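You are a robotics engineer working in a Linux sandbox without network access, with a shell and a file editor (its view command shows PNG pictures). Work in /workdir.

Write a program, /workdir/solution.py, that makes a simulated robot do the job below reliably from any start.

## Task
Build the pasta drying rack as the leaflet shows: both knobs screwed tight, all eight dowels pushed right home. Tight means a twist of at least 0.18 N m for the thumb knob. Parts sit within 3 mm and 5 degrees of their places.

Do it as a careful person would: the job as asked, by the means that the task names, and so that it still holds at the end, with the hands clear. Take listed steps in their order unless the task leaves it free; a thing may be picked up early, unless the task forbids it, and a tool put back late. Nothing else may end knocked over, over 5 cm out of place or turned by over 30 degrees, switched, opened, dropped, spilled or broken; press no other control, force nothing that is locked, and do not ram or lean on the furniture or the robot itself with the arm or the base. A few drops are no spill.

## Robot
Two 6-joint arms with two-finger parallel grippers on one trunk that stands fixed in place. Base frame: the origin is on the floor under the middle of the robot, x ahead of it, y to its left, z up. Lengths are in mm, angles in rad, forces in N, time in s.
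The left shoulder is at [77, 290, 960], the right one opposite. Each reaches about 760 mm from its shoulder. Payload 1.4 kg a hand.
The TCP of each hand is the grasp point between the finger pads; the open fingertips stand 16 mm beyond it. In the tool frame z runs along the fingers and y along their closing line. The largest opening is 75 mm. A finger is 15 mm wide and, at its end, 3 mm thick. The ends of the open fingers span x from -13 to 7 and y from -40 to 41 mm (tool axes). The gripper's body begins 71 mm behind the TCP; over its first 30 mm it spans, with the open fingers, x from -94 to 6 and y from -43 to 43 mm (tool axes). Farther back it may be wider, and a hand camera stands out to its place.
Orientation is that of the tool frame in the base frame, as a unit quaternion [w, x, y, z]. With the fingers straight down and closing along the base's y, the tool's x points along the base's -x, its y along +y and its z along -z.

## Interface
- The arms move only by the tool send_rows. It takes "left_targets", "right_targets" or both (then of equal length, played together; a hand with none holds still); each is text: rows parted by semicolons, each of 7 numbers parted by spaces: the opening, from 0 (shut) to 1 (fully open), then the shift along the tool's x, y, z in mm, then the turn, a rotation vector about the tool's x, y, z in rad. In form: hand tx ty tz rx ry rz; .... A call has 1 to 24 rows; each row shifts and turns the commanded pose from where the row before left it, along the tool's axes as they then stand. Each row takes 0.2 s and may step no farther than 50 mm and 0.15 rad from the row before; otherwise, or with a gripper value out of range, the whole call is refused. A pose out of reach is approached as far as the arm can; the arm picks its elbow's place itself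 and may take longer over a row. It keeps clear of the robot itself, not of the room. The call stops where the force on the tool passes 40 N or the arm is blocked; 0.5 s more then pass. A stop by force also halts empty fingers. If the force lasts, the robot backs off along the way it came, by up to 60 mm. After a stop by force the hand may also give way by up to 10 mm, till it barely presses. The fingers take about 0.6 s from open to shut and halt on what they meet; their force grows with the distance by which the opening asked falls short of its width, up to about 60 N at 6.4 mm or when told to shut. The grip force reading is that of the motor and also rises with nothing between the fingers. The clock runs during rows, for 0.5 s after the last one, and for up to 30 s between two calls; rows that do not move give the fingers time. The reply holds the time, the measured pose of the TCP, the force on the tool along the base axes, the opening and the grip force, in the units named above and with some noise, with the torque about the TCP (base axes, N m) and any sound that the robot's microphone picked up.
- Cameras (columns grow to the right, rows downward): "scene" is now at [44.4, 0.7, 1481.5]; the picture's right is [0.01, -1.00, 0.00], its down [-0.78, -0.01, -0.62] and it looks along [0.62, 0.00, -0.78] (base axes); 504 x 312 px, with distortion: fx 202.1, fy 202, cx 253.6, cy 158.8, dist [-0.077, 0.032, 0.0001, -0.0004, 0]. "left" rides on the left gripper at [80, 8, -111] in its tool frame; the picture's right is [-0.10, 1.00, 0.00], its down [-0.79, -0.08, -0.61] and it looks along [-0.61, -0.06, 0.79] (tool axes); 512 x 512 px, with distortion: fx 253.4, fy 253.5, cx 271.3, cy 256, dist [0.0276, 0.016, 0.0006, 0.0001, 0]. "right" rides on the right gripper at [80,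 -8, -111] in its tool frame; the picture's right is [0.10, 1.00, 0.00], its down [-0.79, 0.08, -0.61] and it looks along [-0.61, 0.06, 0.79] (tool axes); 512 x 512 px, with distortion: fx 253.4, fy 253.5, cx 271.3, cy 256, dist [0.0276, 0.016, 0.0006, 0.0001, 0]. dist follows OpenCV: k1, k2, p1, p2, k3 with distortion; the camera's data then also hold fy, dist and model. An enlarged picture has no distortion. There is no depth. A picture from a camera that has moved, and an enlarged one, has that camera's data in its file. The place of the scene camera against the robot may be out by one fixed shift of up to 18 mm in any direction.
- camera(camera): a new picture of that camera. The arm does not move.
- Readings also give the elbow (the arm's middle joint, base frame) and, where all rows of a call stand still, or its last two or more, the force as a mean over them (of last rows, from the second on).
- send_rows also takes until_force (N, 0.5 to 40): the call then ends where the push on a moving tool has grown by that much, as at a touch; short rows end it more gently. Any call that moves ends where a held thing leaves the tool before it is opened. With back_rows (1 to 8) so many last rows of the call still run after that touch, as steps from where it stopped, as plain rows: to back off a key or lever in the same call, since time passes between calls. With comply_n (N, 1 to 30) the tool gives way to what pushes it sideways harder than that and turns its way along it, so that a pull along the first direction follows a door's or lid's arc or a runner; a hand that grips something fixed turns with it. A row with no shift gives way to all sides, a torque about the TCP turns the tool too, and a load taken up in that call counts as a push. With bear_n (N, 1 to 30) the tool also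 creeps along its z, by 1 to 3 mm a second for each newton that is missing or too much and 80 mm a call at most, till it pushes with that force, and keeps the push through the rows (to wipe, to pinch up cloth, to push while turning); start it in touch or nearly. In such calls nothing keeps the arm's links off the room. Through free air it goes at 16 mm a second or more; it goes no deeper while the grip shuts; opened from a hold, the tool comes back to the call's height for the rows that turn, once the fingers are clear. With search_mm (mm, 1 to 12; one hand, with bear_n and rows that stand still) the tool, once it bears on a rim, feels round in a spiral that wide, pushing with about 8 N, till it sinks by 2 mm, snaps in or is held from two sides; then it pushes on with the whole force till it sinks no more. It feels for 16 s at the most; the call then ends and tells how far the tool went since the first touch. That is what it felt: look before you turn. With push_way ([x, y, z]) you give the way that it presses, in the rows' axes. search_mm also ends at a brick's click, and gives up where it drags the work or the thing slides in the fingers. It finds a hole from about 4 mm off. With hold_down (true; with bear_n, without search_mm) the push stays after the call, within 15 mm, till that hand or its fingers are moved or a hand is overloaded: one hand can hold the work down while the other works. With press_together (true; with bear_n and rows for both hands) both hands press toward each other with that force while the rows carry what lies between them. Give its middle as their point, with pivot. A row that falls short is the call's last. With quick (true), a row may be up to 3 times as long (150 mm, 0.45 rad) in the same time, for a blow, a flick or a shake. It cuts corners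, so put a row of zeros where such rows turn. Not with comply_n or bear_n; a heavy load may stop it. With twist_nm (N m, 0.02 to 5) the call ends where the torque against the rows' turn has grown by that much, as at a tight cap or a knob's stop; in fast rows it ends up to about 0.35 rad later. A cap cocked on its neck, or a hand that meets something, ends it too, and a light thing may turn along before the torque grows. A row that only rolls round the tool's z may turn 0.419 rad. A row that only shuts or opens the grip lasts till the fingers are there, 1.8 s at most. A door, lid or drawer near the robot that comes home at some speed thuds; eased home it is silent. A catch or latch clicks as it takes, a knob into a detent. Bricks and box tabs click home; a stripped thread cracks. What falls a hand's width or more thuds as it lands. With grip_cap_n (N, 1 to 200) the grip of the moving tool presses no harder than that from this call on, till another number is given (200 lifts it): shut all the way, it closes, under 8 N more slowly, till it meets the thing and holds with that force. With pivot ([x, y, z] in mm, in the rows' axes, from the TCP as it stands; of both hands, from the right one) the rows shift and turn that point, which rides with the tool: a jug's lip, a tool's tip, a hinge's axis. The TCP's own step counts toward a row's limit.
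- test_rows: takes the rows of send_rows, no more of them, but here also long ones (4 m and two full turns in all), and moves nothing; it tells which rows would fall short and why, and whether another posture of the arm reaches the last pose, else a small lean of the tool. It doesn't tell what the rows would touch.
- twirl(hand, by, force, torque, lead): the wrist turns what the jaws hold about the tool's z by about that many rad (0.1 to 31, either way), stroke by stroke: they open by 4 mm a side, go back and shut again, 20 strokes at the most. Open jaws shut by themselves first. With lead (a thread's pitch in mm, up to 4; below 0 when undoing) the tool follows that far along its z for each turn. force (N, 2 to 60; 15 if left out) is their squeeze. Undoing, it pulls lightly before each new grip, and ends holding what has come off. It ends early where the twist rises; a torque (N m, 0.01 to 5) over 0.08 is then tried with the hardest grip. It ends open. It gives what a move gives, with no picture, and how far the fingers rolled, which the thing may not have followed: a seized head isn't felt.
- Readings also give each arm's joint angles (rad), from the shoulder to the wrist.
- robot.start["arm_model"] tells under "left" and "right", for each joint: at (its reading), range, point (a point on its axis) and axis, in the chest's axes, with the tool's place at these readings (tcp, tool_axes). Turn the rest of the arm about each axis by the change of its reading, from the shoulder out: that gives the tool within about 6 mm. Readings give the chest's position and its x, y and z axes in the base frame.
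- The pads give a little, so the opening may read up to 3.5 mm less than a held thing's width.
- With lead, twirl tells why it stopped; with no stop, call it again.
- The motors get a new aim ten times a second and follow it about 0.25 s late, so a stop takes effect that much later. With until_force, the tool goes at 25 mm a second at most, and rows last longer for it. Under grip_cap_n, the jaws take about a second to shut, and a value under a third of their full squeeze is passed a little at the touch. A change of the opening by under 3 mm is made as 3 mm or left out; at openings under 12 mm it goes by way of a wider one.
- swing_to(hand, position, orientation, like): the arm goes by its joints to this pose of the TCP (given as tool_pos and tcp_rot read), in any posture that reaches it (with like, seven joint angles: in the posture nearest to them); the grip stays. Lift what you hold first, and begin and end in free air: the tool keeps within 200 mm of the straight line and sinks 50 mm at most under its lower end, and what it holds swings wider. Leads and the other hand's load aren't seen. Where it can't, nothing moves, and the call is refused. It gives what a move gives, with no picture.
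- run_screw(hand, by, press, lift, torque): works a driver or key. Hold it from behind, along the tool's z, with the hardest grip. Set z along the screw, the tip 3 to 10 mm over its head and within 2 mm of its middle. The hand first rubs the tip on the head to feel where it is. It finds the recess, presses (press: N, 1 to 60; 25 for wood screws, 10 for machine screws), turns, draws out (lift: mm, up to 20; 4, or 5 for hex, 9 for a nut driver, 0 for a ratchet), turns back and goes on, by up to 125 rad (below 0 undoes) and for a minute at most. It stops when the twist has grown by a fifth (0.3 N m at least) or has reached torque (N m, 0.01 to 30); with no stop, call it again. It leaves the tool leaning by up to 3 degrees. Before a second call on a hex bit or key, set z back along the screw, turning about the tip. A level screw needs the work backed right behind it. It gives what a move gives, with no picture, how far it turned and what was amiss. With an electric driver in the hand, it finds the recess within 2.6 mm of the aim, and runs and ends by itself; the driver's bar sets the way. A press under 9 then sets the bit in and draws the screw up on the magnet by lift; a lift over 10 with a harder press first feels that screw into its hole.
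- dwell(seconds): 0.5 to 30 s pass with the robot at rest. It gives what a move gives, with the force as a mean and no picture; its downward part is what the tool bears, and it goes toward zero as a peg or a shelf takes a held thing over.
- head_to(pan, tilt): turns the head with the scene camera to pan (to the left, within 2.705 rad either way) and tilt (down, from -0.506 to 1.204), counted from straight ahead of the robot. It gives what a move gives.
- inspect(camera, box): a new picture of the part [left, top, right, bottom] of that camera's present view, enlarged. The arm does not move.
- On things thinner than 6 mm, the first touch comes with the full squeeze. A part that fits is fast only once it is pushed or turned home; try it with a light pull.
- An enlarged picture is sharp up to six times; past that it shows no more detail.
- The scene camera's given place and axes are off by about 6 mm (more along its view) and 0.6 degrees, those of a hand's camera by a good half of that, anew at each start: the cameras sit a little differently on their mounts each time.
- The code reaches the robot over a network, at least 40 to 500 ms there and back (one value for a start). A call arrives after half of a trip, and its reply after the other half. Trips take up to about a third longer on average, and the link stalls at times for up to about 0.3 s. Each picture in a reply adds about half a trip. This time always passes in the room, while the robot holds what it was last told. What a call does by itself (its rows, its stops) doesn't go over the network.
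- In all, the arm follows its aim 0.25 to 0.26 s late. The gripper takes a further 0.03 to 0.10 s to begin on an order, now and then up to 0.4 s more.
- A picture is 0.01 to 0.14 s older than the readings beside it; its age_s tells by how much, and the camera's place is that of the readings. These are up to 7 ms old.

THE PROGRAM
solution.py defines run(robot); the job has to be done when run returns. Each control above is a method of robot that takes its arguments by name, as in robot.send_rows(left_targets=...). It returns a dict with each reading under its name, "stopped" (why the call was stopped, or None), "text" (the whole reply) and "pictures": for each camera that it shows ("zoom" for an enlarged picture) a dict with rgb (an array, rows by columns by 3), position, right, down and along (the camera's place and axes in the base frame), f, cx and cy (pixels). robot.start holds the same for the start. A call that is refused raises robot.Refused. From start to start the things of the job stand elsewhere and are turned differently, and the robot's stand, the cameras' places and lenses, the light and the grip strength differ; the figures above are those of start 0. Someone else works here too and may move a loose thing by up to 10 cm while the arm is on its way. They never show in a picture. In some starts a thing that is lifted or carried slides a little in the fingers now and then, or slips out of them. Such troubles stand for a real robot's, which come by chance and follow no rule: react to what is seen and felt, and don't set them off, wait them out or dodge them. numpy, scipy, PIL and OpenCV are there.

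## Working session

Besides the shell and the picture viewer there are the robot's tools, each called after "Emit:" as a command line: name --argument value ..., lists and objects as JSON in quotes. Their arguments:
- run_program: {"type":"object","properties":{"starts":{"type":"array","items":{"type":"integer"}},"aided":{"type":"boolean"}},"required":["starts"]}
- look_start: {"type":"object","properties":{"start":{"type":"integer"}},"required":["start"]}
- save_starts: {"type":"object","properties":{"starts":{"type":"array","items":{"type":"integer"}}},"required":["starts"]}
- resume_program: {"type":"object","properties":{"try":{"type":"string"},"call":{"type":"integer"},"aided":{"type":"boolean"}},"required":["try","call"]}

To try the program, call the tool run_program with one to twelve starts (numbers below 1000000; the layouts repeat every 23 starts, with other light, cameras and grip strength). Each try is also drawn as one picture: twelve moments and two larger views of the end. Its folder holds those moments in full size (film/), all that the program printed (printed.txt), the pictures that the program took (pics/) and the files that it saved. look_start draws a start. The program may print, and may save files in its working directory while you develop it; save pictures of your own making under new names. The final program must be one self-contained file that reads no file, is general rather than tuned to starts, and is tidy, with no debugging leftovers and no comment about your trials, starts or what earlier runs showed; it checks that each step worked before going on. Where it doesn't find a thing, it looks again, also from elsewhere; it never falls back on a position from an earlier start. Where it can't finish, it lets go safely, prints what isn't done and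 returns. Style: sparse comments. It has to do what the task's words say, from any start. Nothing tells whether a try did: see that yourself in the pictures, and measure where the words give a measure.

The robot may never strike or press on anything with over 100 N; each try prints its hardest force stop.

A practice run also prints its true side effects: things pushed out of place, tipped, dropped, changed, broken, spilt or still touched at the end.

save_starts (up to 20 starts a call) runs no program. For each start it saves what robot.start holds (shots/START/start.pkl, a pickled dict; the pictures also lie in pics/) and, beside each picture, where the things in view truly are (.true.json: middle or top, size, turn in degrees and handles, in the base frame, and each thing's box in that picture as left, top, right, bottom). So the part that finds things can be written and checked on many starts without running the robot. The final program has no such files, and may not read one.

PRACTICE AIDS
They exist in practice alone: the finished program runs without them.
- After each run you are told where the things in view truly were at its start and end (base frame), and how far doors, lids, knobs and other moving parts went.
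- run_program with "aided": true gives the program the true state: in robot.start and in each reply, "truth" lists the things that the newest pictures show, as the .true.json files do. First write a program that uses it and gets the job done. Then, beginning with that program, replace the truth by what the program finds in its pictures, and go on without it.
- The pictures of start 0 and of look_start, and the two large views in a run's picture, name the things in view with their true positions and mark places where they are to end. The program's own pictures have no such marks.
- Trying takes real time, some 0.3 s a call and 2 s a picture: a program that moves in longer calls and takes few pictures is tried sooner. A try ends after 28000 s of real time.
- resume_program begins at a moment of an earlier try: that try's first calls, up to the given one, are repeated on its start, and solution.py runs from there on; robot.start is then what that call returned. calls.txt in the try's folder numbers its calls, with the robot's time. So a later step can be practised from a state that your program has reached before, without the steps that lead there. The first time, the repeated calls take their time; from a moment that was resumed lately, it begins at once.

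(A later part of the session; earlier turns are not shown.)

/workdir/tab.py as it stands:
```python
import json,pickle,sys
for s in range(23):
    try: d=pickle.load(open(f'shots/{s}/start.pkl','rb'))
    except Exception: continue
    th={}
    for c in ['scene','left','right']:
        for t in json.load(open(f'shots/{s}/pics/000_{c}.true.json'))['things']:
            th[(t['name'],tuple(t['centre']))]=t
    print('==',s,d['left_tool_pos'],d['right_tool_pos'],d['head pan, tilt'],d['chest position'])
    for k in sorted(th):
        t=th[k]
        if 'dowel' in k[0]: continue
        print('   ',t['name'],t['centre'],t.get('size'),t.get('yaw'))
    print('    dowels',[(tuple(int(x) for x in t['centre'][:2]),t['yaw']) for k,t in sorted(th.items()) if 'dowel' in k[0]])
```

```bash
cd /workdir; cat src/h_scene.py dev/dbg.py dev/show.py dev/mont.py
```

```text
from g_motion import *

ON_BOARD = spread((5, 5, 0.15), (0.06, 0.06, 3))
MAY_TILT = spread((5, 5, 2), (2, 0.8, 3))


class Scene(Driver):
    """Finds the parts and learns the errors of the arms and cameras."""

    def park(self, arm):
        s = -arm.sign
        self.travel(arm, pose(tool_axes(-s * 10 * DEG, 70 * DEG), (270, s * 480, 1000)))

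    def overview(self):
        """Enlarged pictures from the head that together cover the work area."""
        B = self.board.pose()
        tiles = [corners((-250, y - 170, 0), (170, y + 170, 0)) for y in (-300, 0, 300)]
        return [v for v in (self.view(self.world.head, apply(B, tile), 5) for tile in tiles) if v]

    def find_work_board(self):
        for pan, tilt in ((0.0, 0.95), (0.3, 0.95), (-0.3, 0.95), (0.0, 0.7), (0.0, 1.15)):
            self.call("head_to", pan=pan, tilt=tilt)
            picture = self.frames["scene"] = self.call("camera", camera="scene")["pictures"]["scene"]
            if self.world.head is None:
                self.world.head = Body(self.world.filter, None, np.eye(4), np.zeros(6), name="scene")
            self.world.head.place(None, camera_pose(picture), spread(11, 0.45))
            view = View(picture, self.world.head)
            cast = colour_cast(view.rgb)
            if cast is None:
                continue
            view.camera.cast = cast
            X = find_board(view)
            if X is not None and view.shows(apply(X, Board().corners), 8).all():
                self.board = self.world.add("board", Board(), None, X, spread(18, (0.02, 0.02, 1.2)))
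                return
        raise Trouble("the work board was not found")

    def find_parts(self):
        views = self.overview()
        self.world.fit(views)
        survey, add = Survey(self.world, views, self.board), self.world.add
        half_turn = np.arange(-90, 90, 3.0) * DEG
        (score, X), = survey.search("red", *slab_pattern(250, 120, 20), half_turn)
        print("foot", score)
        self.foot = add("foot", Foot(), self.board, X @ shift(0, 0, FOOT[2] / 2), ON_BOARD)
        (score, X), = survey.search("red", *slab_pattern(240, 44, 30, 9), half_turn, bonus=survey.without(X, FOOT[:2] / 2))
        print("beam", score)
        self.beam = add("beam", Beam(), self.board, X @ shift(0, 0, BEAM[2] / 2), ON_BOARD)
        self.posts, self.dowels, self.knobs = [], [], []
        taken = 0
        for score, X in survey.search("wood", *POST_PATTERN, count=2, bonus=survey.mean("dark", HOLDER_PATTERN, 0)):
            print("post", score)
            holder = add("holder", Holder(), self.board, X, spread((5, 5, 0), (0, 0, 1)))
            self.posts.append(add("post", Post(), holder, np.eye(4), spread((0.4, 0.4, 0.1), (0.6, 0.6, 1))))
            taken = taken + survey.without(X, (30, 30))
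        for score, X in survey.search("wood", *slab_pattern(150, 12, 15, 8), half_turn, count=8, apart=12):
            print("dowel", score)
            rest = add("rest", Rest(), self.board, X, spread((5, 5, 0), (0, 0, 2)))
            self.dowels.append(add("dowel", Dowel(), rest, shift(0, 0, DOWEL_REST), spread((0.5, 0.5, 0.2), (0, 0.1, 0.2))))
            taken = taken + survey.without(X, (70, 30))
        for score, X in survey.search("dark", *KNOB_PATTERN, count=2, apart=14, bonus=taken):
            print("knob", score)
            self.knobs.append(add("knob", Knob(), self.board, X, spread((5, 5, 0.15), (0.1, 0.1, 0))))
        return self.world.fit(views)

    def calibrate(self, arm):
        s, middle = -arm.sign, self.board.point()
        for yaw, pitch, roll, y, z in ((-25, 75, 0, 130, 200), (-40, 45, -45, 190, 230), (-5, 50, 50, 30, 240), (-25, 85, -40, 170, 140),
                                       (20, 60, 10, 120, 160)):
            R = tool_axes(s * yaw * DEG, pitch * DEG, s * roll * DEG)
            tried = [pose(R, middle + (x, s * y, z)) for x in range(-110, -260, -15)]
            Q, margin = arm.ik(tried)
            good = np.flatnonzero((margin > 0.08) & (self.room(arm).clearance(Q) > 25))
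            if len(good):
                self.travel(arm, tried[good[0]])
                view = self.view(arm.camera)
                cast = colour_cast(view.rgb)
                if cast is not None and not arm.camera.cast.any():
                    arm.camera.cast = cast
                self.world.fit([view])
import sys,pickle,time,os,glob,traceback; sys.path.insert(0,'/workdir/src')
import importlib
last=sorted(glob.glob('/workdir/src/[a-z]_*.py'))[-1]
globals().update({k:v for k,v in vars(importlib.import_module(os.path.basename(last)[:-3])).items() if not k.startswith('__')})
from mont import montage
np.set_printoptions(precision=2,suppress=True,linewidth=200)
def overlay(w,view,bodies=None):
    bodies=[b for b in bodies or w.bodies if b.known and b.shape.colour]
    im=view.rgb.astype(np.uint8).copy()
    s=w.matches(view,bodies,3)
    for u,o,st,sg in zip(s['uv'],s['offset'],s['strength'],s['sigma']):
        ok=st>.2 and abs(o)<0.8+1.3*sg
        cv2.circle(im,tuple((u*16).astype(int).tolist()),14,(0,255,0) if ok else (255,0,255),-1,cv2.LINE_AA,4)
    return im
CENTRE={'post':(0,0,112),'knob':(0,0,8.5),'board':(0,0,2)}
def compare(job,names=None):
    out=[]
    for b in job.world.bodies:
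        if not b.shape.colour or not b.known or (names and b.name not in names): continue
        c=b.point(*CENTRE.get(b.name,(0,0,0)))
        ts=[t for t in job.truth.values() if t['name'].endswith(b.name)]
        if ts:
            t=min(ts,key=lambda t:np.linalg.norm(c-t['centre']))
            out.append('%s %s'%(b.name,np.round(c-t['centre'],1)))
    print('  est-true:',' '.join(out))
def watch(job,pics=True,fits=True):
    """Logs fits, calls and overlays of a job."""
    job.truth={}; job.count=0; job.nfit=0; t0=time.time()
    os.makedirs('ov',exist_ok=True)
    fit=job.world.fit; call=job.call
    def call2(name,**k):
        r=call(name,**k); job.count+=1
        if r.get('truth') is not None and 'pictures' in r and r['pictures']:
            if job.truth_clock!=job.reply['clock']: job.truth={}
            job.truth_clock=job.reply['clock']
            for t in r['truth']: job.truth[t['name'],tuple(t['centre'])]=t
        if r.get('stopped'): print('  [%d] STOPPED'%job.count,r['stopped'])
        return r
    def fit2(views,bodies=None):
        t=time.time(); rep=fit(views,bodies); job.nfit+=1
        if fits: print('  fit%d [%d] %s t=%.0f (%.1fs) s=%.1f'%(job.nfit,job.count,'+'.join(v.camera.name[0]+'%.0f'%(v.f[0]/250) for v in views),job.reply['clock'],time.time()-t,job.world.surprise),' '.join('%s:%.2f/%d'%(b.name[:2],a,n) for b,(a,n) in rep.items() if n>2))
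        if pics:
            for i,v in enumerate(views): cv2.imwrite('ov/%03d_%d.jpg'%(job.nfit,i),overlay(job.world,v,bodies)[:,:,::-1],[1,92])
        return rep
    job.truth_clock=-1; job.call=call2; job.world.fit=fit2; job.world.surprise=0
def arms(job):
    for a in (job.left,job.right):
        sd=np.sqrt(np.diag(job.world.filter.P))
        print('  ',a.side,a.value[:9]/DEG,'sd',sd[a.index][:9]/DEG,'cam',a.camera.value[:3,3],sd[a.camera.index][:3],a.camera.cast)
import sys,glob,cv2
from mont import montage
run=sorted(glob.glob('/workdir/runs/%03d_*'%int(sys.argv[1])))[0]
fs=[]
for a in sys.argv[2:]:
    if a.startswith('p'): fs+=sorted(glob.glob(run+'/pics/%03d_*.png'%int(a[1:])))
    elif '_' in a: n,i=a.split('_'); fs+=glob.glob(run+'/ov/%03d_%s.jpg'%(int(n),i))
    else: fs+=sorted(glob.glob(run+'/ov/%03d_*.jpg'%int(a)))
print([f.split('/')[-1] for f in fs])
montage([cv2.imread(f)[:,:,::-1] for f in fs],'m.png',3 if len(fs)!=4 else 2)
import numpy as np, cv2
def montage(ims,path,cols=3,scale=1):
    ims=[cv2.resize(i,None,fx=scale,fy=scale,interpolation=cv2.INTER_AREA if scale<1 else cv2.INTER_CUBIC) for i in ims]
    h=max(i.shape[0] for i in ims); w=max(i.shape[1] for i in ims)
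    rows=(len(ims)+cols-1)//cols
    W=np.zeros((rows*h,cols*w,3),np.uint8)
    for k,i in enumerate(ims): W[(k//cols)*h:(k//cols)*h+i.shape[0],(k%cols)*w:(k%cols)*w+i.shape[1]]=i
    cv2.imwrite('/workdir/pics/'+path,W[:,:,::-1])
```

```bash
cd /workdir; ls runs start0/pics pics | head -80; cat runs/009_start1/printed.txt; python3 tab.py; cat dev/kin.py; nproc; free -g
```

```text
pics:
leaf.png
m.png
m2.png
scenes.png

runs:
002_start1
004_start1
005_start1
006_start1
007_start1
008_start1
009_start1

start0/pics:
000_left.json
000_left.png
000_right.json
000_right.png
000_scene.json
000_scene.png
  fit1 [7] s3+s3+s3 t=5 (0.1s) s=0.6 bo:0.91/341
foot 0.9405026435852051
beam 0.9453240036964417
post 1.9515869617462158
post 1.8317785263061523
dowel 0.9930360913276672
dowel 0.9915518760681152
dowel 0.9868124127388
dowel 0.9867263436317444
dowel 0.9718968272209167
dowel 0.9715870022773743
dowel 0.9677227735519409
dowel 0.9581015110015869
knob 0.9828673005104065
knob 0.8352628350257874
  fit2 [7] s3+s3+s3 t=5 (0.4s) s=3.1 bo:1.00/300 fo:0.99/227 be:0.91/241 po:0.90/34 po:0.89/24 do:0.91/58 do:0.90/63 do:0.91/60 do:0.70/63 do:0.91/55 do:0.87/56 do:0.78/54 do:0.96/54 kn:0.94/44 kn:0.86/47
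  est-true: foot [-6.3 16.7 -4. ] beam [-6.5 17.1 -4. ] post [-4.2 17.  -4. ] post [-4.7 17.4 -4. ] dowel [-7.4 16.3 -4. ] dowel [-7.1 16.9 -4. ] dowel [-7.4 16.2 -4. ] dowel [-7.3 18.7 -4. ] dowel [-4.2 13.8 -4. ] dowel [-4. 15. -4.] dowel [-4.  14.9 -4. ] dowel [-4.2 14.5 -4. ] knob [-4.4 16.7 -3.5] knob [-5.5 15.7 -3.5]
  fit3 [9] l1 t=10 (0.2s) s=2.0 bo:0.95/93 fo:0.80/99 be:0.81/100 do:0.92/15 do:0.88/27 do:0.96/27 do:0.50/26 do:0.89/26 do:0.78/21 do:0.86/21 do:0.87/23 kn:0.78/21
  fit4 [11] l1 t=13 (0.1s) s=1.9 bo:0.91/46 fo:0.79/82 be:0.85/114 po:0.93/47 po:0.95/51 do:0.86/21 do:0.89/17 do:0.56/24 do:0.55/26 do:0.54/26 kn:0.75/20
  fit5 [13] l1 t=16 (0.1s) s=1.6 bo:0.99/82 fo:0.87/97 be:0.99/92 po:0.89/9 do:0.95/50 do:0.79/24 do:0.93/40 do:0.58/16
  fit6 [15] l1 t=18 (0.1s) s=1.2 bo:0.99/44 fo:0.83/107 be:0.88/107 po:0.98/46 do:0.94/40 do:0.57/40 do:0.77/45 do:0.60/35
   left [-0.34 -0.2  -0.13 -0.5  -0.71 -0.98  0.06  0.41  0.1 ] sd [0.39 0.36 0.72 0.77 0.21 0.32 0.04 0.23 0.06] cam [  77.96    6.75 -110.31] [1.15 1.23 0.96] [ 0.04 -0.08]
   right [-0.   -0.   -0.   -0.   -0.    0.    0.07  0.3   0.12] sd [0.8  1.5  1.5  2.   2.   2.   0.05 0.4  0.08] cam [  80.42   -7.66 -110.68] [2.2 2.2 2.2] [0. 0.]
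  fit7 [18] r1 t=24 (0.2s) s=1.7 bo:0.97/47 fo:1.00/83 be:0.88/86 po:0.90/46 po:0.96/57 do:0.76/17 do:0.62/24 do:0.90/27 do:0.93/25 do:0.88/20 kn:0.89/23
   left [-0.32 -0.2   0.04 -0.64 -0.7  -1.03  0.07  0.41  0.1 ] sd [0.34 0.35 0.67 0.69 0.2  0.31 0.04 0.22 0.06] cam [  78.01    6.7  -110.48] [1.09 1.22 0.96] [ 0.04 -0.08]
   right [-0.73  0.58 -0.05  1.22 -0.66 -0.73  0.07  0.35  0.13] sd [0.42 0.75 0.9  0.9  0.45 0.45 0.05 0.39 0.08] cam [  79.39   -8.47 -110.98] [2.01 2.05 2.09] [ 0.03 -0.06]
  fit8 [22] s3+s3+s3 t=28 (0.3s) s=0.9 bo:1.00/299 fo:0.98/220 be:0.92/239 po:0.89/37 po:0.96/26 do:0.95/58 do:0.91/63 do:0.91/60 do:0.86/63 do:0.92/54 do:0.80/56 do:0.96/54 do:0.91/54 kn:0.92/44 kn:0.84/47
  est-true: foot [ 2.9 -0.1 -0.6] beam [ 3.1  0.2 -0.5] post [ 3.7 -0.3 -0.5] post [ 3.1 -0.  -0.5] dowel [ 2.7 -0.1 -0.6] dowel [ 3.   0.2 -0.5] dowel [ 2.7 -0.1 -0.5] dowel [ 3.   1.6 -0.5] dowel [ 3.9 -2.7 -0.5] dowel [ 4.3 -1.9 -0.5] dowel [ 4.2 -1.8 -0.5] dowel [ 3.9 -2.1 -0.5] knob [ 4.1 -0.3 -0. ] knob [ 3.3 -0.8 -0. ]
== 0 [302.9, 137.3, 973.8] [267.0, -460.4, 996.3] [0.009, 0.899] [0.0, 0.0, 960.0]
    blue work board [581.0, 16.0, 754.0] [840.0, 320.0, 28.0] -90.0
    pasta rack beam [471.0, 155.0, 767.0] [44.0, 240.0, 30.0] 78.0
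    pasta rack foot [495.0, 1.0, 762.0] [120.0, 250.0, 20.0] -88.0
    pasta rack post [683.0, -193.0, 864.0] [24.0, 24.0, 224.0] -90.0
    pasta rack post [683.0, -113.0, 864.0] [24.0, 24.0, 224.0] -90.0
    thumb knob [432.0, -150.0, 760.0] [32.0, 32.0, 17.0] -31.0
    thumb knob [621.0, -136.0, 760.0] [32.0, 32.0, 17.0] -23.0
    dowels [((464, 315), -179.0), ((469, -285), -180.0), ((504, 315), -179.0), ((509, -285), -180.0), ((544, 316), -179.0), ((549, -284), -180.0), ((584, 316), -179.0), ((589, -284), -180.0)]
== 1 [224.1, 503.0, 972.7] [291.8, -417.8, 1001.2] [0.166, 0.937] [0.0, 0.1, 960.0]
    pasta rack beam [525.0, 263.0, 767.0] [44.0, 240.0, 30.0] -90.0
    pasta rack foot [526.0, 108.0, 762.0] [120.0, 250.0, 20.0] -90.0
    pasta rack post [606.0, -102.0, 864.0] [24.0, 24.0, 224.0] -90.0
    pasta rack post [606.0, -22.0, 864.0] [24.0, 24.0, 224.0] -90.0
    thumb knob [386.0, 14.0, 760.0] [32.0, 32.0, 17.0] -91.0
    thumb knob [542.0, -51.0, 760.0] [32.0, 32.0, 17.0] -103.0
    yellow t-shirt [610.0, -447.0, 772.0] None None
    dowels [((390, 408), -180.0), ((391, -192), -180.0), ((430, 408), -180.0), ((431, -192), -180.0), ((470, 408), -180.0), ((471, -192), -180.0), ((510, 408), -180.0), ((511, -192), -180.0)]
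== 2 [349.6, 282.8, 972.3] [285.4, -423.9, 971.1] [0.017, 0.962] [-0.0, -0.0, 959.8]
    blue work board [497.0, 82.0, 754.0] [840.0, 320.0, 28.0] -89.0
    pasta rack beam [475.0, 221.0, 767.0] [44.0, 240.0, 30.0] 103.0
    pasta rack foot [517.0, 82.0, 762.0] [120.0, 250.0, 20.0] -89.0
    pasta rack post [599.0, -47.0, 864.0] [24.0, 24.0, 224.0] -89.0
    pasta rack post [600.0, -127.0, 864.0] [24.0, 24.0, 224.0] -89.0
    thumb knob [349.0, -90.0, 760.0] [32.0, 32.0, 17.0] -6.0
    thumb knob [531.0, -36.0, 760.0] [32.0, 32.0, 17.0] -146.0
    yellow t-shirt [610.0, -497.0, 772.0] None None
    dowels [((377, 380), -179.0), ((387, -220), -179.0), ((417, 380), -179.0), ((427, -220), -179.0), ((457, 381), -179.0), ((467, -219), -179.0), ((497, 382), -179.0), ((507, -218), -179.0)]
== 3 [303.2, 140.4, 996.7] [304.1, -135.9, 973.9] [0.04, 1.066] [-0.0, -0.2, 959.8]
    blue work board [430.0, 17.0, 754.0] [840.0, 320.0, 28.0] -91.0
    pasta rack beam [473.0, 132.0, 767.0] [44.0, 240.0, 30.0] -83.0
    pasta rack foot [479.0, 9.0, 762.0] [120.0, 250.0, 20.0] 91.0
    pasta rack post [527.0, -194.0, 864.0] [24.0, 24.0, 224.0] -91.0
    pasta rack post [528.0, -114.0, 864.0] [24.0, 24.0, 224.0] -91.0
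    thumb knob [218.0, -111.0, 748.0] [32.0, 32.0, 17.0] -69.0
    thumb knob [453.0, -104.0, 760.0] [32.0, 32.0, 17.0] 93.0
    dowels [((311, -281), 179.0), ((320, 319), 179.0), ((351, -282), 179.0), ((360, 318), 179.0), ((391, -282), 179.0), ((400, 318), 179.0), ((431, -283), 179.0), ((440, 317), 179.0)]
== 4 [253.1, 474.8, 972.7] [269.2, -449.5, 971.1] [0.031, 0.932] [-0.0, -0.2, 959.9]
    pasta rack beam [569.0, 176.0, 767.0] [44.0, 240.0, 30.0] -91.0
    pasta rack foot [519.0, 50.0, 762.0] [120.0, 250.0, 20.0] -82.0
    pasta rack post [644.0, -190.0, 864.0] [24.0, 24.0, 224.0] -91.0
    pasta rack post [645.0, -110.0, 864.0] [24.0, 24.0, 224.0] -91.0
    thumb knob [447.0, -125.0, 760.0] [32.0, 32.0, 17.0] 82.0
    thumb knob [570.0, -139.0, 760.0] [32.0, 32.0, 17.0] -84.0
    dowels [((428, -277), 179.0), ((436, 323), 179.0), ((468, -278), 179.0), ((476, 322), 179.0), ((508, -278), 179.0), ((516, 321), 179.0), ((548, -279), 179.0), ((556, 321), 179.0)]
== 5 [293.2, 161.0, 973.0] [312.6, -119.6, 972.8] [0.108, 1.058] [-0.1, -0.0, 960.1]
    blue work board [438.0, 6.0, 754.0] [840.0, 320.0, 28.0] -90.0
    pasta rack beam [328.0, 109.0, 767.0] [44.0, 240.0, 30.0] 91.0
    pasta rack foot [458.0, 6.0, 762.0] [120.0, 250.0, 20.0] -90.0
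    pasta rack post [536.0, -205.0, 864.0] [24.0, 24.0, 224.0] -90.0
    pasta rack post [537.0, -125.0, 864.0] [24.0, 24.0, 224.0] -90.0
    thumb knob [351.0, -100.0, 760.0] [32.0, 32.0, 17.0] -19.0
    thumb knob [485.0, -128.0, 760.0] [32.0, 32.0, 17.0] -44.0
    dowels [((321, -293), 180.0), ((326, 307), 180.0), ((361, -293), 180.0), ((366, 307), 180.0), ((401, -294), 180.0), ((406, 306), 180.0), ((441, -294), 180.0), ((446, 306), 180.0)]
== 6 [298.0, 259.8, 973.4] [294.0, -414.3, 1002.8] [0.375, 0.96] [0.0, 0.0, 959.8]
    blue work board [482.0, 88.0, 754.0] [840.0, 320.0, 28.0] -91.0
    pasta rack beam [469.0, 266.0, 767.0] [44.0, 240.0, 30.0] 92.0
    pasta rack foot [466.0, 126.0, 762.0] [120.0, 250.0, 20.0] 106.0
    pasta rack post [578.0, -124.0, 864.0] [24.0, 24.0, 224.0] -91.0
    pasta rack post [580.0, -44.0, 864.0] [24.0, 24.0, 224.0] -91.0
    thumb knob [341.0, -67.0, 760.0] [32.0, 32.0, 17.0] 37.0
    thumb knob [524.0, -63.0, 760.0] [32.0, 32.0, 17.0] -65.0
    yellow t-shirt [610.0, -497.0, 772.0] None None
    dowels [((362, -210), 179.0), ((372, 390), 179.0), ((402, -211), 179.0), ((412, 389), 179.0), ((442, -211), 179.0), ((452, 389), 179.0), ((482, -212), 179.0), ((492, 388), 179.0)]
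== 7 [298.1, 149.7, 972.9] [313.7, -113.2, 993.5] [0.169, 1.038] [-0.1, -0.1, 960.0]
    blue work board [440.0, 38.0, 754.0] [840.0, 320.0, 28.0] -90.0
    pasta rack beam [459.0, 193.0, 767.0] [44.0, 240.0, 30.0] -90.0
    pasta rack foot [460.0, 38.0, 762.0] [120.0, 250.0, 20.0] -90.0
    pasta rack post [541.0, -171.0, 864.0] [24.0, 24.0, 224.0] -90.0
    pasta rack post [541.0, -91.0, 864.0] [24.0, 24.0, 224.0] -90.0
    thumb knob [303.0, -111.0, 760.0] [32.0, 32.0, 17.0] -24.0
    thumb knob [445.0, -124.0, 760.0] [32.0, 32.0, 17.0] 164.0
    dowels [((323, 337), -180.0), ((327, -263), -180.0), ((363, 338), -180.0), ((367, -262), -180.0), ((403, 338), -180.0), ((407, -262), -180.0), ((443, 338), -180.0), ((447, -262), -180.0)]
== 8 [232.2, 494.1, 1005.9] [267.8, -49.9, 974.2] [0.089, 0.972] [0.1, -0.0, 960.1]
    blue work board [489.0, 77.0, 754.0] [840.0, 320.0, 28.0] -89.0
    pasta rack beam [505.0, 232.0, 767.0] [44.0, 240.0, 30.0] -89.0
    pasta rack foot [436.0, 90.0, 762.0] [120.0, 250.0, 20.0] 80.0
    pasta rack post [592.0, -51.0, 864.0] [24.0, 24.0, 224.0] -89.0
    pasta rack post [594.0, -131.0, 864.0] [24.0, 24.0, 224.0] -89.0
    thumb knob [347.0, -65.0, 760.0] [32.0, 32.0, 17.0] 54.0
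    thumb knob [483.0, -98.0, 760.0] [32.0, 32.0, 17.0] -112.0
    dowels [((366, 374), -179.0), ((381, -226), -179.0), ((406, 375), -179.0), ((421, -225), -179.0), ((446, 376), -179.0), ((461, -224), -179.0), ((486, 377), -179.0), ((501, -223), -179.0)]
== 9 [341.2, 197.9, 974.0] [310.5, -121.0, 973.8] [0.065, 0.939] [-0.0, 0.0, 960.0]
    blue work board [553.0, 15.0, 754.0] [840.0, 320.0, 28.0] -90.0
    pasta rack beam [545.0, 196.0, 767.0] [44.0, 240.0, 30.0] -91.0
    pasta rack foot [554.0, 34.0, 762.0] [120.0, 250.0, 20.0] 106.0
    pasta rack post [652.0, -195.0, 864.0] [24.0, 24.0, 224.0] -90.0
    pasta rack post [653.0, -115.0, 864.0] [24.0, 24.0, 224.0] -90.0
    thumb knob [378.0, -83.0, 755.0] [32.0, 32.0, 17.0] 94.0
    thumb knob [543.0, -125.0, 760.0] [32.0, 32.0, 17.0] -90.0
    dowels [((437, -285), 180.0), ((438, 315), 180.0), ((477, -285), 180.0), ((478, 315), 180.0), ((517, -285), 180.0), ((518, 315), 180.0), ((557, -285), 180.0), ((558, 315), 180.0)]
== 10 [298.6, 149.3, 1026.3] [256.6, -474.5, 972.5] [-0.091, 0.92] [-0.1, -0.1, 959.9]
    blue work board [538.0, -26.0, 754.0] [840.0, 320.0, 28.0] -88.0
    pasta rack beam [499.0, 114.0, 767.0] [44.0, 240.0, 30.0] 93.0
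    pasta rack foot [558.0, -25.0, 762.0] [120.0, 250.0, 20.0] -88.0
    pasta rack post [642.0, -153.0, 864.0] [24.0, 24.0, 224.0] -88.0
    pasta rack post [644.0, -233.0, 864.0] [24.0, 24.0, 224.0] -88.0
    thumb knob [373.0, -111.0, 757.0] [32.0, 32.0, 17.0] -97.0
    thumb knob [553.0, -131.0, 760.0] [32.0, 32.0, 17.0] 80.0
    dowels [((414, 270), -178.0), ((432, -329), -178.0), ((454, 272), -178.0), ((472, -328), -178.0), ((494, 273), -178.0), ((512, -327), -178.0), ((534, 274), -178.0), ((552, -326), -178.0)]
== 11 [271.6, 447.6, 970.3] [309.7, -121.5, 972.7] [-0.04, 0.915] [0.2, 0.0, 959.9]
    blue work board [549.0, -41.0, 754.0] [840.0, 320.0, 28.0] -91.0
    pasta rack beam [571.0, 113.0, 767.0] [44.0, 240.0, 30.0] -91.0
    pasta rack foot [569.0, -42.0, 762.0] [120.0, 250.0, 20.0] -91.0
    pasta rack post [646.0, -253.0, 864.0] [24.0, 24.0, 224.0] -91.0
    pasta rack post [647.0, -173.0, 864.0] [24.0, 24.0, 224.0] -91.0
    thumb knob [396.0, -127.0, 760.0] [32.0, 32.0, 17.0] -130.0
    thumb knob [552.0, -162.0, 760.0] [32.0, 32.0, 17.0] 15.0
    dowels [((429, -340), 179.0), ((438, 260), 179.0), ((469, -340), 179.0), ((478, 260), 179.0), ((509, -341), 179.0), ((518, 259), 179.0), ((549, -341), 179.0), ((558, 259), 179.0)]
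== 12 [295.9, 153.0, 972.5] [320.0, -96.3, 972.8] [0.037, 0.951] [0.0, 0.1, 960.0]
    blue work board [437.0, 21.0, 754.0] [840.0, 320.0, 28.0] -91.0
    pasta rack beam [471.0, 144.0, 767.0] [44.0, 240.0, 30.0] -83.0
    pasta rack foot [457.0, 21.0, 762.0] [120.0, 250.0, 20.0] -91.0
    pasta rack post [533.0, -191.0, 864.0] [24.0, 24.0, 224.0] -91.0
    pasta rack post [535.0, -111.0, 864.0] [24.0, 24.0, 224.0] -91.0
    thumb knob [352.0, -130.0, 760.0] [32.0, 32.0, 17.0] -178.0
    thumb knob [460.0, -145.0, 760.0] [32.0, 32.0, 17.0] -4.0
    dowels [((316, -277), 179.0), ((328, 323), 179.0), ((356, -278), 179.0), ((368, 322), 179.0), ((396, -278), 179.0), ((408, 322), 179.0), ((436, -279), 179.0), ((448, 321), 179.0)]
== 13 [304.5, 134.5, 973.0] [314.7, -109.8, 972.5] [0.033, 1.021] [-0.1, 0.0, 960.0]
    blue work board [431.0, 10.0, 754.0] [840.0, 320.0, 28.0] -92.0
    pasta rack beam [459.0, 115.0, 767.0] [44.0, 240.0, 30.0] 86.0
    pasta rack foot [451.0, 9.0, 762.0] [120.0, 250.0, 20.0] -92.0
    pasta rack post [523.0, -204.0, 864.0] [24.0, 24.0, 224.0] -92.0
    pasta rack post [526.0, -124.0, 864.0] [24.0, 24.0, 224.0] -92.0
    thumb knob [296.0, -95.0, 760.0] [32.0, 32.0, 17.0] -53.0
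    thumb knob [439.0, -108.0, 760.0] [32.0, 32.0, 17.0] -166.0
    dowels [((304, -285), 178.0), ((329, 314), 178.0), ((344, -287), 178.0), ((369, 313), 178.0), ((384, -288), 178.0), ((408, 311), 178.0), ((424, -290), 178.0), ((448, 310), 178.0)]
== 14 [274.5, 450.8, 971.4] [248.2, -473.4, 1022.1] [0.038, 1.004] [0.0, -0.1, 959.9]
    checked towel [624.0, 520.0, 764.0] None None
    pasta rack beam [516.0, 119.0, 767.0] [44.0, 240.0, 30.0] -90.0
    pasta rack foot [516.0, -36.0, 762.0] [120.0, 250.0, 20.0] -90.0
    pasta rack post [596.0, -246.0, 864.0] [24.0, 24.0, 224.0] -90.0
    pasta rack post [596.0, -166.0, 864.0] [24.0, 24.0, 224.0] -90.0
    thumb knob [341.0, -147.0, 760.0] [32.0, 32.0, 17.0] -151.0
    thumb knob [486.0, -176.0, 760.0] [32.0, 32.0, 17.0] -90.0
    dowels [((381, -336), -180.0), ((381, 264), -180.0), ((421, -336), -180.0), ((421, 264), -180.0), ((461, -336), -180.0), ((461, 264), -180.0), ((501, -336), -180.0), ((501, 264), -180.0)]
== 15 [271.2, 453.8, 971.6] [254.4, -474.4, 972.0] [0.194, 1.037] [-0.0, -0.0, 960.0]
    pasta rack beam [411.0, 116.0, 767.0] [44.0, 240.0, 30.0] 79.0
    pasta rack foot [555.0, -23.0, 762.0] [120.0, 250.0, 20.0] -93.0
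    pasta rack post [626.0, -236.0, 864.0] [24.0, 24.0, 224.0] -93.0
    pasta rack post [629.0, -156.0, 864.0] [24.0, 24.0, 224.0] -93.0
    thumb knob [395.0, -164.0, 760.0] [32.0, 32.0, 17.0] -153.0
    thumb knob [544.0, -191.0, 760.0] [32.0, 32.0, 17.0] -4.0
    dowels [((407, -316), 177.0), ((434, 283), 177.0), ((447, -318), 177.0), ((474, 281), 177.0), ((487, -320), 177.0), ((514, 279), 177.0), ((527, -322), 177.0), ((554, 278), 177.0)]
== 16 [310.6, 119.8, 972.6] [307.7, -128.1, 972.9] [-0.077, 0.925] [0.0, 0.1, 960.0]
    blue work board [541.0, -14.0, 754.0] [840.0, 320.0, 28.0] -90.0
    pasta rack beam [450.0, 131.0, 767.0] [44.0, 240.0, 30.0] 74.0
    pasta rack foot [561.0, -14.0, 762.0] [120.0, 250.0, 20.0] -90.0
    pasta rack post [641.0, -223.0, 864.0] [24.0, 24.0, 224.0] -90.0
    pasta rack post [641.0, -143.0, 864.0] [24.0, 24.0, 224.0] -90.0
    thumb knob [400.0, -175.0, 760.0] [32.0, 32.0, 17.0] -119.0
    thumb knob [539.0, -116.0, 760.0] [32.0, 32.0, 17.0] 31.0
    dowels [((426, 286), -180.0), ((427, -314), -180.0), ((466, 286), -180.0), ((467, -314), -180.0), ((506, 286), -180.0), ((507, -314), -180.0), ((546, 286), -180.0), ((547, -314), -180.0)]
== 17 [236.8, 495.5, 973.2] [285.5, -430.5, 1018.4] [0.363, 1.038] [0.1, 0.0, 960.0]
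    pasta rack beam [569.0, 235.0, 767.0] [44.0, 240.0, 30.0] -91.0
    pasta rack foot [518.0, 87.0, 762.0] [120.0, 250.0, 20.0] -103.0
    pasta rack post [645.0, -131.0, 864.0] [24.0, 24.0, 224.0] -91.0
    pasta rack post [646.0, -51.0, 864.0] [24.0, 24.0, 224.0] -91.0
    thumb knob [410.0, -38.0, 760.0] [32.0, 32.0, 17.0] -175.0
    thumb knob [563.0, -88.0, 760.0] [32.0, 32.0, 17.0] 27.0
    dowels [((429, -218), 179.0), ((436, 382), 179.0), ((469, -218), 179.0), ((476, 382), 179.0), ((509, -219), 179.0), ((516, 381), 179.0), ((549, -219), 179.0), ((556, 381), 179.0)]
== 18 [269.3, 458.1, 971.8] [311.1, -122.0, 973.6] [-0.272, 0.979] [0.1, 0.1, 959.9]
    blue work board [492.0, -29.0, 754.0] [840.0, 320.0, 28.0] -90.0
    checked towel [624.0, 520.0, 764.0] None None
    pasta rack beam [413.0, 148.0, 767.0] [44.0, 240.0, 30.0] -87.0
    pasta rack foot [533.0, 8.0, 762.0] [120.0, 250.0, 20.0] -87.0
    pasta rack post [592.0, -159.0, 864.0] [24.0, 24.0, 224.0] -90.0
    thumb knob [346.0, -157.0, 760.0] [32.0, 32.0, 17.0] -175.0
    thumb knob [524.0, -200.0, 760.0] [32.0, 32.0, 17.0] -137.0
    dowels [((375, 270), -180.0), ((378, -330), -180.0), ((415, 270), -180.0), ((418, -330), -180.0), ((455, 270), -180.0), ((458, -330), -180.0), ((495, 271), -180.0), ((498, -329), -180.0)]
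== 19 [259.8, 87.1, 1013.7] [299.5, -147.6, 974.1] [-0.178, 0.974] [0.0, -0.1, 960.0]
    blue work board [534.0, -39.0, 754.0] [840.0, 320.0, 28.0] -92.0
    pasta rack beam [494.0, 110.0, 767.0] [44.0, 240.0, 30.0] 89.0
    pasta rack foot [457.0, -40.0, 762.0] [120.0, 250.0, 20.0] -116.0
    pasta rack post [625.0, -253.0, 864.0] [24.0, 24.0, 224.0] -92.0
    pasta rack post [628.0, -173.0, 864.0] [24.0, 24.0, 224.0] -92.0
    thumb knob [369.0, -190.0, 760.0] [32.0, 32.0, 17.0] -51.0
    thumb knob [538.0, -187.0, 760.0] [32.0, 32.0, 17.0] 178.0
    dowels [((407, -334), 178.0), ((431, 265), 178.0), ((447, -336), 178.0), ((471, 264), 178.0), ((487, -337), 178.0), ((511, 262), 178.0), ((527, -339), 178.0), ((551, 261), 178.0)]
== 20 [313.9, 111.5, 974.1] [256.7, -465.2, 1016.3] [-0.007, 0.906] [-0.1, 0.2, 959.9]
    blue work board [544.0, -26.0, 754.0] [840.0, 320.0, 28.0] -89.0
    pasta rack beam [563.0, 129.0, 767.0] [44.0, 240.0, 30.0] -89.0
    pasta rack foot [551.0, -2.0, 762.0] [120.0, 250.0, 20.0] 76.0
    pasta rack post [646.0, -235.0, 864.0] [24.0, 24.0, 224.0] -89.0
    pasta rack post [646.0, -155.0, 864.0] [24.0, 24.0, 224.0] -89.0
    thumb knob [407.0, -160.0, 760.0] [32.0, 32.0, 17.0] 76.0
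    thumb knob [552.0, -148.0, 760.0] [32.0, 32.0, 17.0] 2.0
    dowels [((426, 273), -179.0), ((432, -327), -179.0), ((466, 273), -179.0), ((472, -327), -179.0), ((506, 274), -179.0), ((512, -326), -179.0), ((546, 274), -179.0), ((552, -326), -179.0)]
== 21 [311.1, 120.0, 974.0] [266.4, -456.0, 971.6] [-0.11, 0.97] [0.1, 0.0, 959.8]
    blue work board [541.0, 29.0, 754.0] [840.0, 320.0, 28.0] -88.0
    pasta rack beam [463.0, 137.0, 767.0] [44.0, 240.0, 30.0] 94.0
    pasta rack foot [470.0, 22.0, 762.0] [120.0, 250.0, 20.0] 94.0
    pasta rack post [645.0, -98.0, 864.0] [24.0, 24.0, 224.0] -88.0
    pasta rack post [647.0, -177.0, 864.0] [24.0, 24.0, 224.0] -88.0
    thumb knob [432.0, -132.0, 760.0] [32.0, 32.0, 17.0] 78.0
    thumb knob [599.0, -140.0, 760.0] [32.0, 32.0, 17.0] -137.0
    dowels [((416, 325), -178.0), ((435, -274), -178.0), ((456, 327), -178.0), ((475, -273), -178.0), ((496, 328), -178.0), ((515, -272), -178.0), ((536, 329), -178.0), ((555, -270), -178.0)]
== 22 [312.9, 115.8, 972.8] [308.3, -128.4, 994.9] [-0.229, 1.005] [0.1, -0.1, 959.9]
    blue work board [445.0, -41.0, 754.0] [840.0, 320.0, 28.0] -89.0
    pasta rack beam [421.0, 109.0, 767.0] [44.0, 240.0, 30.0] 90.0
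    pasta rack foot [465.0, -41.0, 762.0] [120.0, 250.0, 20.0] -89.0
    pasta rack post [547.0, -169.0, 864.0] [24.0, 24.0, 224.0] -89.0
    pasta rack post [549.0, -249.0, 864.0] [24.0, 24.0, 224.0] -89.0
    thumb knob [367.0, -182.0, 760.0] [32.0, 32.0, 17.0] -89.0
    thumb knob [461.0, -149.0, 760.0] [32.0, 32.0, 17.0] 89.0
    dowels [((326, 257), -179.0), ((335, -343), -179.0), ((366, 258), -179.0), ((375, -342), -179.0), ((406, 258), -179.0), ((415, -341), -179.0), ((446, 259), -179.0), ((455, -341), -179.0)]
import numpy as np
from scipy.spatial.transform import Rotation as Rot
def rv(v): return Rot.from_rotvec(v).as_matrix()
def logr(R): return Rot.from_matrix(R).as_rotvec()
def quat(q): return Rot.from_quat([q[1],q[2],q[3],q[0]]).as_matrix()
def T(R=None,p=None):
    M=np.eye(4)
    if R is not None: M[:3,:3]=R
    if p is not None: M[:3,3]=p
    return M
J=[0,1,3,4,5,6]
class Kin:
    def __init__(s,start,side):
        m=start['arm_model'][side]
        C=np.array(start['chest axes']).T; c=np.array(start['chest position'])
        s.at=np.array(m['at'])[J]; s.rng=np.array(m['range'])[J]
        s.pt=np.array(m['point'])[J]@C.T+c
        ax=np.array(m['axis'])[J]@C.T; s.ax=ax/np.linalg.norm(ax,axis=1)[:,None]
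        R=C@np.array(m['tool_axes']).T
        u,_,v=np.linalg.svd(R)
        s.M=T(u@v,C@np.array(m['tcp'])+c)
    def fk(s,q,full=False):
        G=np.eye(4); P=[];A=[]
        for i in range(6):
            P.append(G[:3,:3]@s.pt[i]+G[:3,3]); A.append(G[:3,:3]@s.ax[i])
            R=rv(s.ax[i]*(q[i]-s.at[i]))
            G=G@T(R,s.pt[i]-R@s.pt[i])
        G=G@s.M
        return (G,np.array(P),np.array(A)) if full else G
    def jac(s,q):
        G,P,A=s.fk(q,True)
        return G,np.vstack([np.cross(A,G[:3,3]-P).T,A.T])
    def ik(s,X,q0=None,it=60):
        q=np.array(s.at if q0 is None else q0,float)
        W=np.array([1,1,1,200,200,200.])
        for k in range(it):
            G,Jm=s.jac(q)
            e=np.r_[X[:3,3]-G[:3,3],logr(X[:3,:3]@G[:3,:3].T)]*W
            if np.linalg.norm(e)<0.05: break
            Jw=Jm*W[:,None]
            d=np.linalg.solve(Jw.T@Jw+25*np.eye(6),Jw.T@e)
            d*=min(1,0.4/np.abs(d).max())
            q=np.clip(q+d,s.rng[:,0],s.rng[:,1])
        return q,np.linalg.norm(e)
2
               total        used        free      shared  buff/cache   available
Mem:               3           0           3           0           0           3
Swap:              0           0           0
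```

View /workdir/start0/pics/000_scene.png

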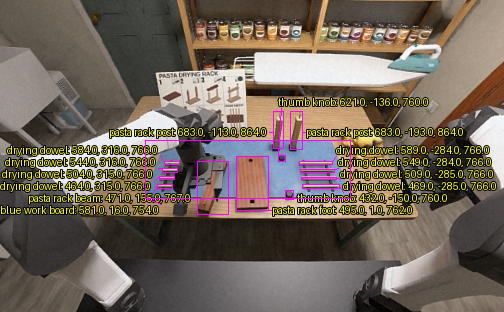

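View /workdir/pics/leaf.png

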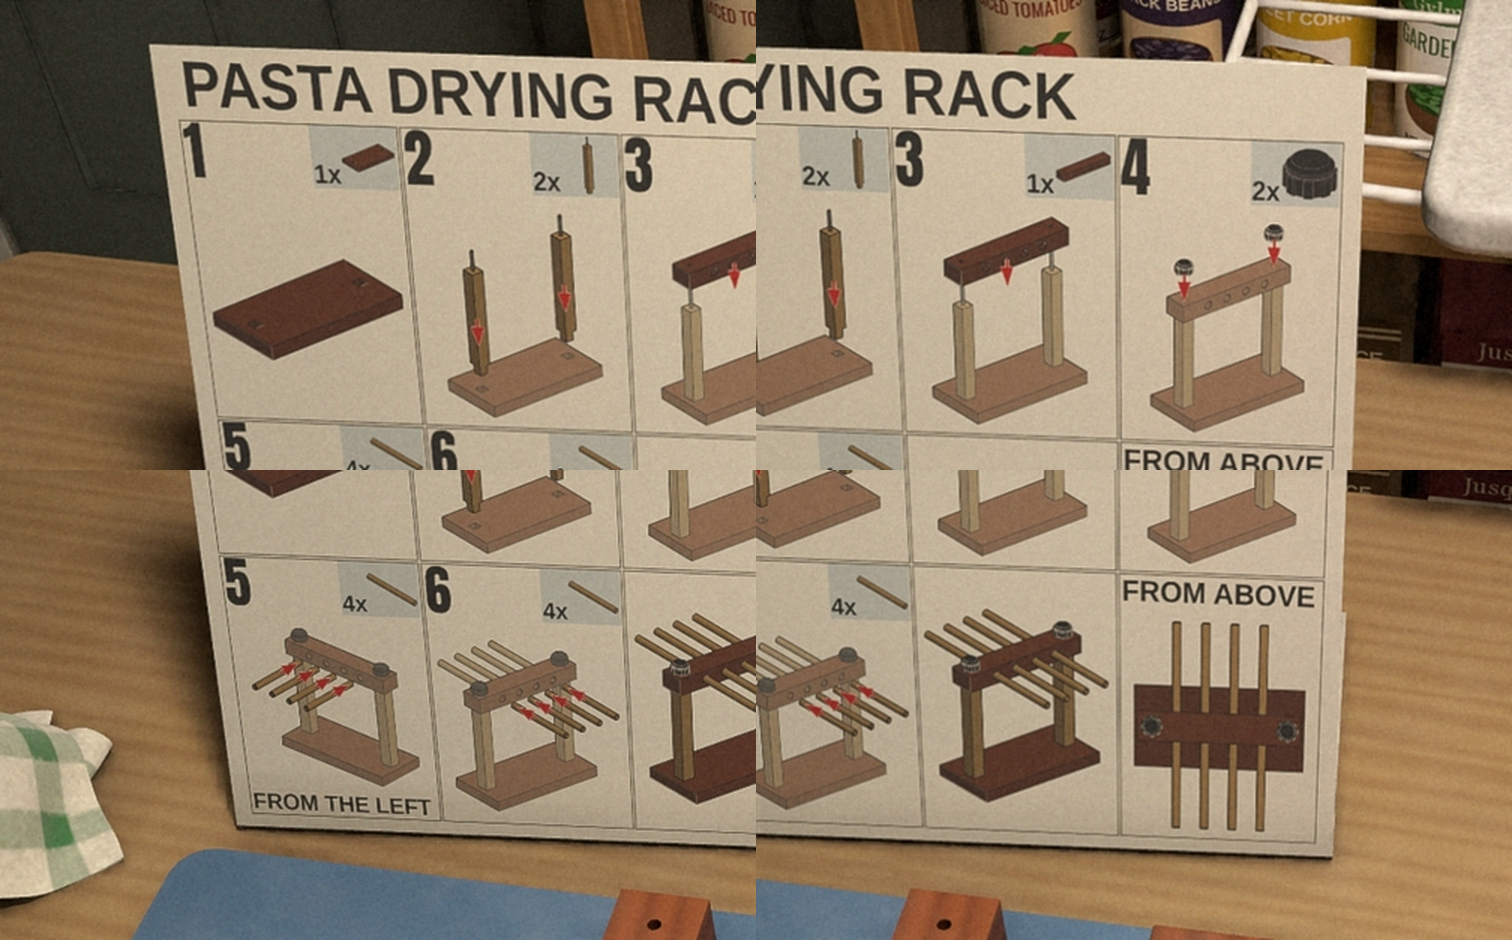

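```bash
cd /workdir; cat dev/exp.py; ls shots/0 shots/0/pics; python3 -c "
import pickle,numpy as np
s=pickle.load(open('shots/1/start.pkl','rb'))
print(s.keys()); print(s['arm_model']); print(s['text'])
"; cat shots/1/pics/*scene.true.json | head -c 2500
```

```text
import sys, pickle, time, numpy as np
from kin import *
np.set_printoptions(precision=3,suppress=True,linewidth=200)
D=np.diag([-1,1,-1.])
def tool(yaw,pitch,roll=0):
    """pitch: degrees below horizontal; yaw of the plane; roll about tool z"""
    return rv([0,0,np.radians(yaw)])@rv([0,-np.radians(90-pitch),0])@D@rv([0,0,np.radians(roll)])
class Bot:
    def __init__(s,robot):
        s.r=robot; s.last=robot.start; s.log=[]
        s.open={h:s.last[h+'_grip_width']/75 for h in ('left','right')}
        if 'arm_model' in robot.start: m=robot.start
        else: m=pickle.load(open('/workdir/shots/1/start.pkl','rb'))
        s.kin={h:Kin(m,h) for h in ('left','right')}
    def call(s,name,**k):
        r=getattr(s.r,name)(**k)
        if 'left_tool_pos' in r: s.last=r
        return r
    def pose(s,h): return T(quat(s.last[h+'_tcp_rot']),s.last[h+'_tool_pos'])
    def q(s,h): return np.array(s.last[h+'_joint angles'])[J]
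    def rows(s,h,A,B,step=35,turn=0.12,n=None):
        w=logr(A[:3,:3].T@B[:3,:3]); d=B[:3,3]-A[:3,3]
        n=n or int(max(1,np.ceil(np.linalg.norm(d)/step),np.ceil(np.linalg.norm(w)/turn)))
        out=[]
        for i in range(n):
            R=A[:3,:3]@rv(w*i/n)
            out.append(np.r_[s.open[h],R.T@d/n,w/n])
        return out
    def send(s,h,rows,**k):
        for i in range(0,len(rows),24):
            txt=';'.join(' '.join('%.5f'%v for v in r) for r in rows[i:i+24])
            r=s.call('send_rows',**{h+'_targets':txt},**k)
            if r['stopped']: print('stopped',r['stopped']); break
        return r
    def move(s,h,X,fix=0,step=35,**k):
        r=s.send(h,s.rows(h,s.pose(h),X,step),**k)
        for i in range(fix): r=s.send(h,s.rows(h,s.pose(h),X))
        return r
    def grip(s,h,o,**k):
        s.open[h]=o
        return s.send(h,[np.r_[o,np.zeros(6)]],**k)
    def pic(s,cam,box=None,tag=''):
        r=s.call('camera',camera=cam) if box is None else s.call('inspect',camera=cam,box=[int(round(b)) for b in box])
        p=dict(r['pictures'][cam if box is None else 'zoom'])
        p.update(cam=cam,tag=tag,state={k:v for k,v in s.last.items() if k not in('pictures','text','arm_model')},truth=r.get('truth'))
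        s.log.append(p)
        return p
    def save(s): pickle.dump(s.log,open('log.pkl','wb'))
def project(p,X):
    X=(np.atleast_2d(X)-p['position'])@np.array([p['right'],p['down'],p['along']]).T
    return X[:,:2]/X[:,2:]*p['f']+[p['cx'],p['cy']]
shots/0:
pics
start.pkl

shots/0/pics:
000_left.json
000_left.png
000_left.true.json
000_right.json
000_right.png
000_right.true.json
000_scene.json
000_scene.png
000_scene.true.json
dict_keys(['stopped', 'text', 'clock', 'left_tool_pos', 'left_tcp_rot', 'left_ft_force', 'left_moment', 'left_grip_width', 'left_finger_force', 'left_joint angles', 'left_elbow', 'right_tool_pos', 'right_tcp_rot', 'right_ft_force', 'right_moment', 'right_grip_width', 'right_finger_force', 'right_joint angles', 'right_elbow', 'chest position', 'chest axes', 'head pan, tilt', 'pictures', 'arm_model'])
{'left': {'at': [-0.77039, 0.05952, 0.0, 1.79333, 1.27706, 1.57603, -0.76882], 'range': [[-2.58309, 3.01942], [-1.53589, 2.05949], [0.0, 0.0], [0.03491, 3.05433], [-1.53589, 1.53589], [0.03491, 3.10669], [-2.05949, 2.05949]], 'point': [[60.0, 300.0, -40.9], [74.4, 313.9, 0.0], [74.4, 313.9, 0.0], [85.6, 324.8, 263.5], [266.5, 500.4, 252.9], [295.5, 528.5, 179.4], [267.3, 501.4, 143.7]], 'axis': [[0.0, 0.0, -1.0], [-0.6964, 0.7177, 0.0], [0.0, 0.0, 0.0], [-0.6964, 0.7177, 0.0], [-0.6964, 0.7177, 0.0], [0.7176, 0.6964, 0.0116], [-0.0047, -0.0119, 0.9999]], 'slides': [False, False, False, False, False, False, False], 'tcp': [223.9, 502.9, 12.5], 'tool_axes': [[-1.0, -0.0015, -0.0047], [-0.0016, 0.9999, 0.0119], [0.0047, 0.0119, -0.9999]]}, 'right': {'at': [-0.39706, 0.10297, 0.0, 1.6331, 1.39975, 1.58214, -0.39532], 'range': [[-2.58309, 3.01942], [-1.53589, 2.05949], [0.0, 0.0], [0.03491, 3.05433], [-1.53589, 1.53589], [0.03491, 3.10669], [-2.05949, 2.05949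]], 'point': [[60.0, -300.0, -40.9], [78.5, -307.7, 0.0], [78.5, -307.7, 0.0], [103.5, -318.2, 262.6], [335.4, -415.5, 281.5], [372.3, -430.9, 207.7], [335.9, -416.1, 172.2]], 'axis': [[0.0, 0.0, 1.0], [0.3867, 0.9222, 0.0], [0.0, 0.0, 0.0], [0.3867, 0.9222, 0.0], [0.3867, 0.9222, 0.0], [-0.9222, 0.3867, -0.0058], [0.0009, -0.0127, -0.9999]], 'slides': [False, False, False, False, False, False, False], 'tcp': [292.0, -417.7, 41.1], 'tool_axes': [[-1.0, 0.0017, -0.0009], [0.0017, 0.9999, -0.0127], [0.0009, -0.0127, -0.9999]]}}
clock: 0.0
left_tool_pos: [224.1, 503.0, 972.7]
left_tcp_rot: [0.003, -0.001, 1.0, 0.006]
left_ft_force: [-0.1, -0.5, 0.3]
left_moment: [0.0, -0.01, -0.02]
left_grip_width: 75.0
left_finger_force: 0.0
left_joint angles: [-0.77, 0.059, 0.0, 1.794, 1.278, 1.576, -0.77]
left_elbow: [85.9, 324.7, 1224.0]
right_tool_pos: [291.8, -417.8, 1001.2]
right_tcp_rot: [0.001, 0.001, 1.0, -0.006]
right_ft_force: [-0.3, -0.3, -0.1]
right_moment: [-0.05, -0.01, 0.01]
right_grip_width: 75.0
right_finger_force: 0.1
right_joint angles: [-0.396, 0.103, 0.0, 1.634, 1.4, 1.583, -0.396]
right_elbow: [103.0, -317.9, 1223.1]
chest position: [0.0, 0.1, 960.0]
chest axes: [[1.0, -0.0004, 0.0], [0.0004, 1.0, 0.0], [0.0, 0.0, 1.0]]
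head pan, tilt: [0.166, 0.937]
{"time_s": 0.0, "things": [{"name": "pasta rack foot", "centre": [526.0, 108.0, 762.0], "size": [120.0, 250.0, 20.0], "yaw": -90.0, "tilt": 0, "foot_top_z": [752.0, 772.0], "box": [221, 138, 266, 201]}, {"name": "pasta rack post", "centre": [606.0, -22.0, 864.0], "size": [24.0, 24.0, 224.0], "yaw": -90.0, "tilt": 0, "foot_top_z": [752.0, 976.0], "box": [279, 113, 291, 155]}, {"name": "pasta rack post", "centre": [606.0, -102.0, 864.0], "size": [24.0, 24.0, 224.0], "yaw": -90.0, "tilt": 0, "foot_top_z": [752.0, 976.0], "box": [300, 115, 316, 159]}, {"name": "pasta rack beam", "centre": [525.0, 263.0, 767.0], "size": [44.0, 240.0, 30.0], "yaw": -90.0, "tilt": 0, "foot_top_z": [752.0, 782.0], "box": [188, 134, 219, 191]}, {"name": "drying dowel", "centre": [390.0, 408.0, 766.0], "size": [12.0, 12.0, 150.0], "yaw": -180.0, "tilt": 90, "foot_top_z": [760.0, 772.0], "box": [135, 181, 176, 190]}, {"name": "drying dowel", "centre": [430.0, 408.0, 766.0], "size": [12.0, 12.0, 150.0], "yaw": -180.0, "tilt": 90, "foot_top_z": [760.0, 772.0], "box": [140, 172, 180, 181]}, {"name": "drying dowel", "centre": [470.0, 408.0, 766.0], "size": [12.0, 12.0, 150.0], "yaw": -180.0, "tilt": 90, "foot_top_z": [760.0, 772.0], "box": [144, 163, 183, 172]}, {"name": "drying dowel", "centre": [510.0, 408.0, 766.0], "size": [12.0, 12.0, 150.0], "yaw": -180.0, "tilt": 90, "foot_top_z": [760.0, 772.0], "box": [149, 155, 186, 163]}, {"name": "drying dowel", "centre": [391.0, -192.0, 766.0], "size": [12.0, 12.0, 150.0], "yaw": -180.0, "tilt": 90, "foot_top_z": [760.0, 772.0], "box": [305, 206, 351, 217]}, {"name": "drying dowel", "centre": [431.0, -192.0, 766.0], "size": [12.0, 12.0, 150.0], "yaw": -180.0, "tilt": 90, "foot_top_z": [760.0, 772.0], "box": [305, 195, 350, 206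]}, {"name": "drying dowel", "centre": [471.0, -192.0, 766.0], "size": [12.0, 12.0, 150.0], "yaw": -180.0, "tilt": 90, "foot_top_z": [760.0, 772.0], "box": [306, 186, 349, 195]}, {"name": "drying dowel", "centre": [511.0, -192.0, 766.0], "size": [12.0, 12.0, 150.0], "yaw": -180.0, "tilt": 90, "foot_top_z": [760.0, 772.0], "box": [306, 176, 348, 185]}, {"name": "thumb knob", "centre": [542.0, -51.0, 760.0], "size": [32.0, 32.0, 17.0], "yaw": -103.0, "tilt": 0, "foot_top_z": [752.0, 769.0], "box": [284, 165, 293, 174]}, {"name": "thumb knob", "centre": [386.0, 14.0, 760.0], "size": [32.0, 32.0, 17.0], "yaw": -91.0, "tilt": 0, "foot_top_z": [752.0, 769.0], "box": [260, 200, 270, 210]}, {"name": "yellow t-shirt", "centre": 
```

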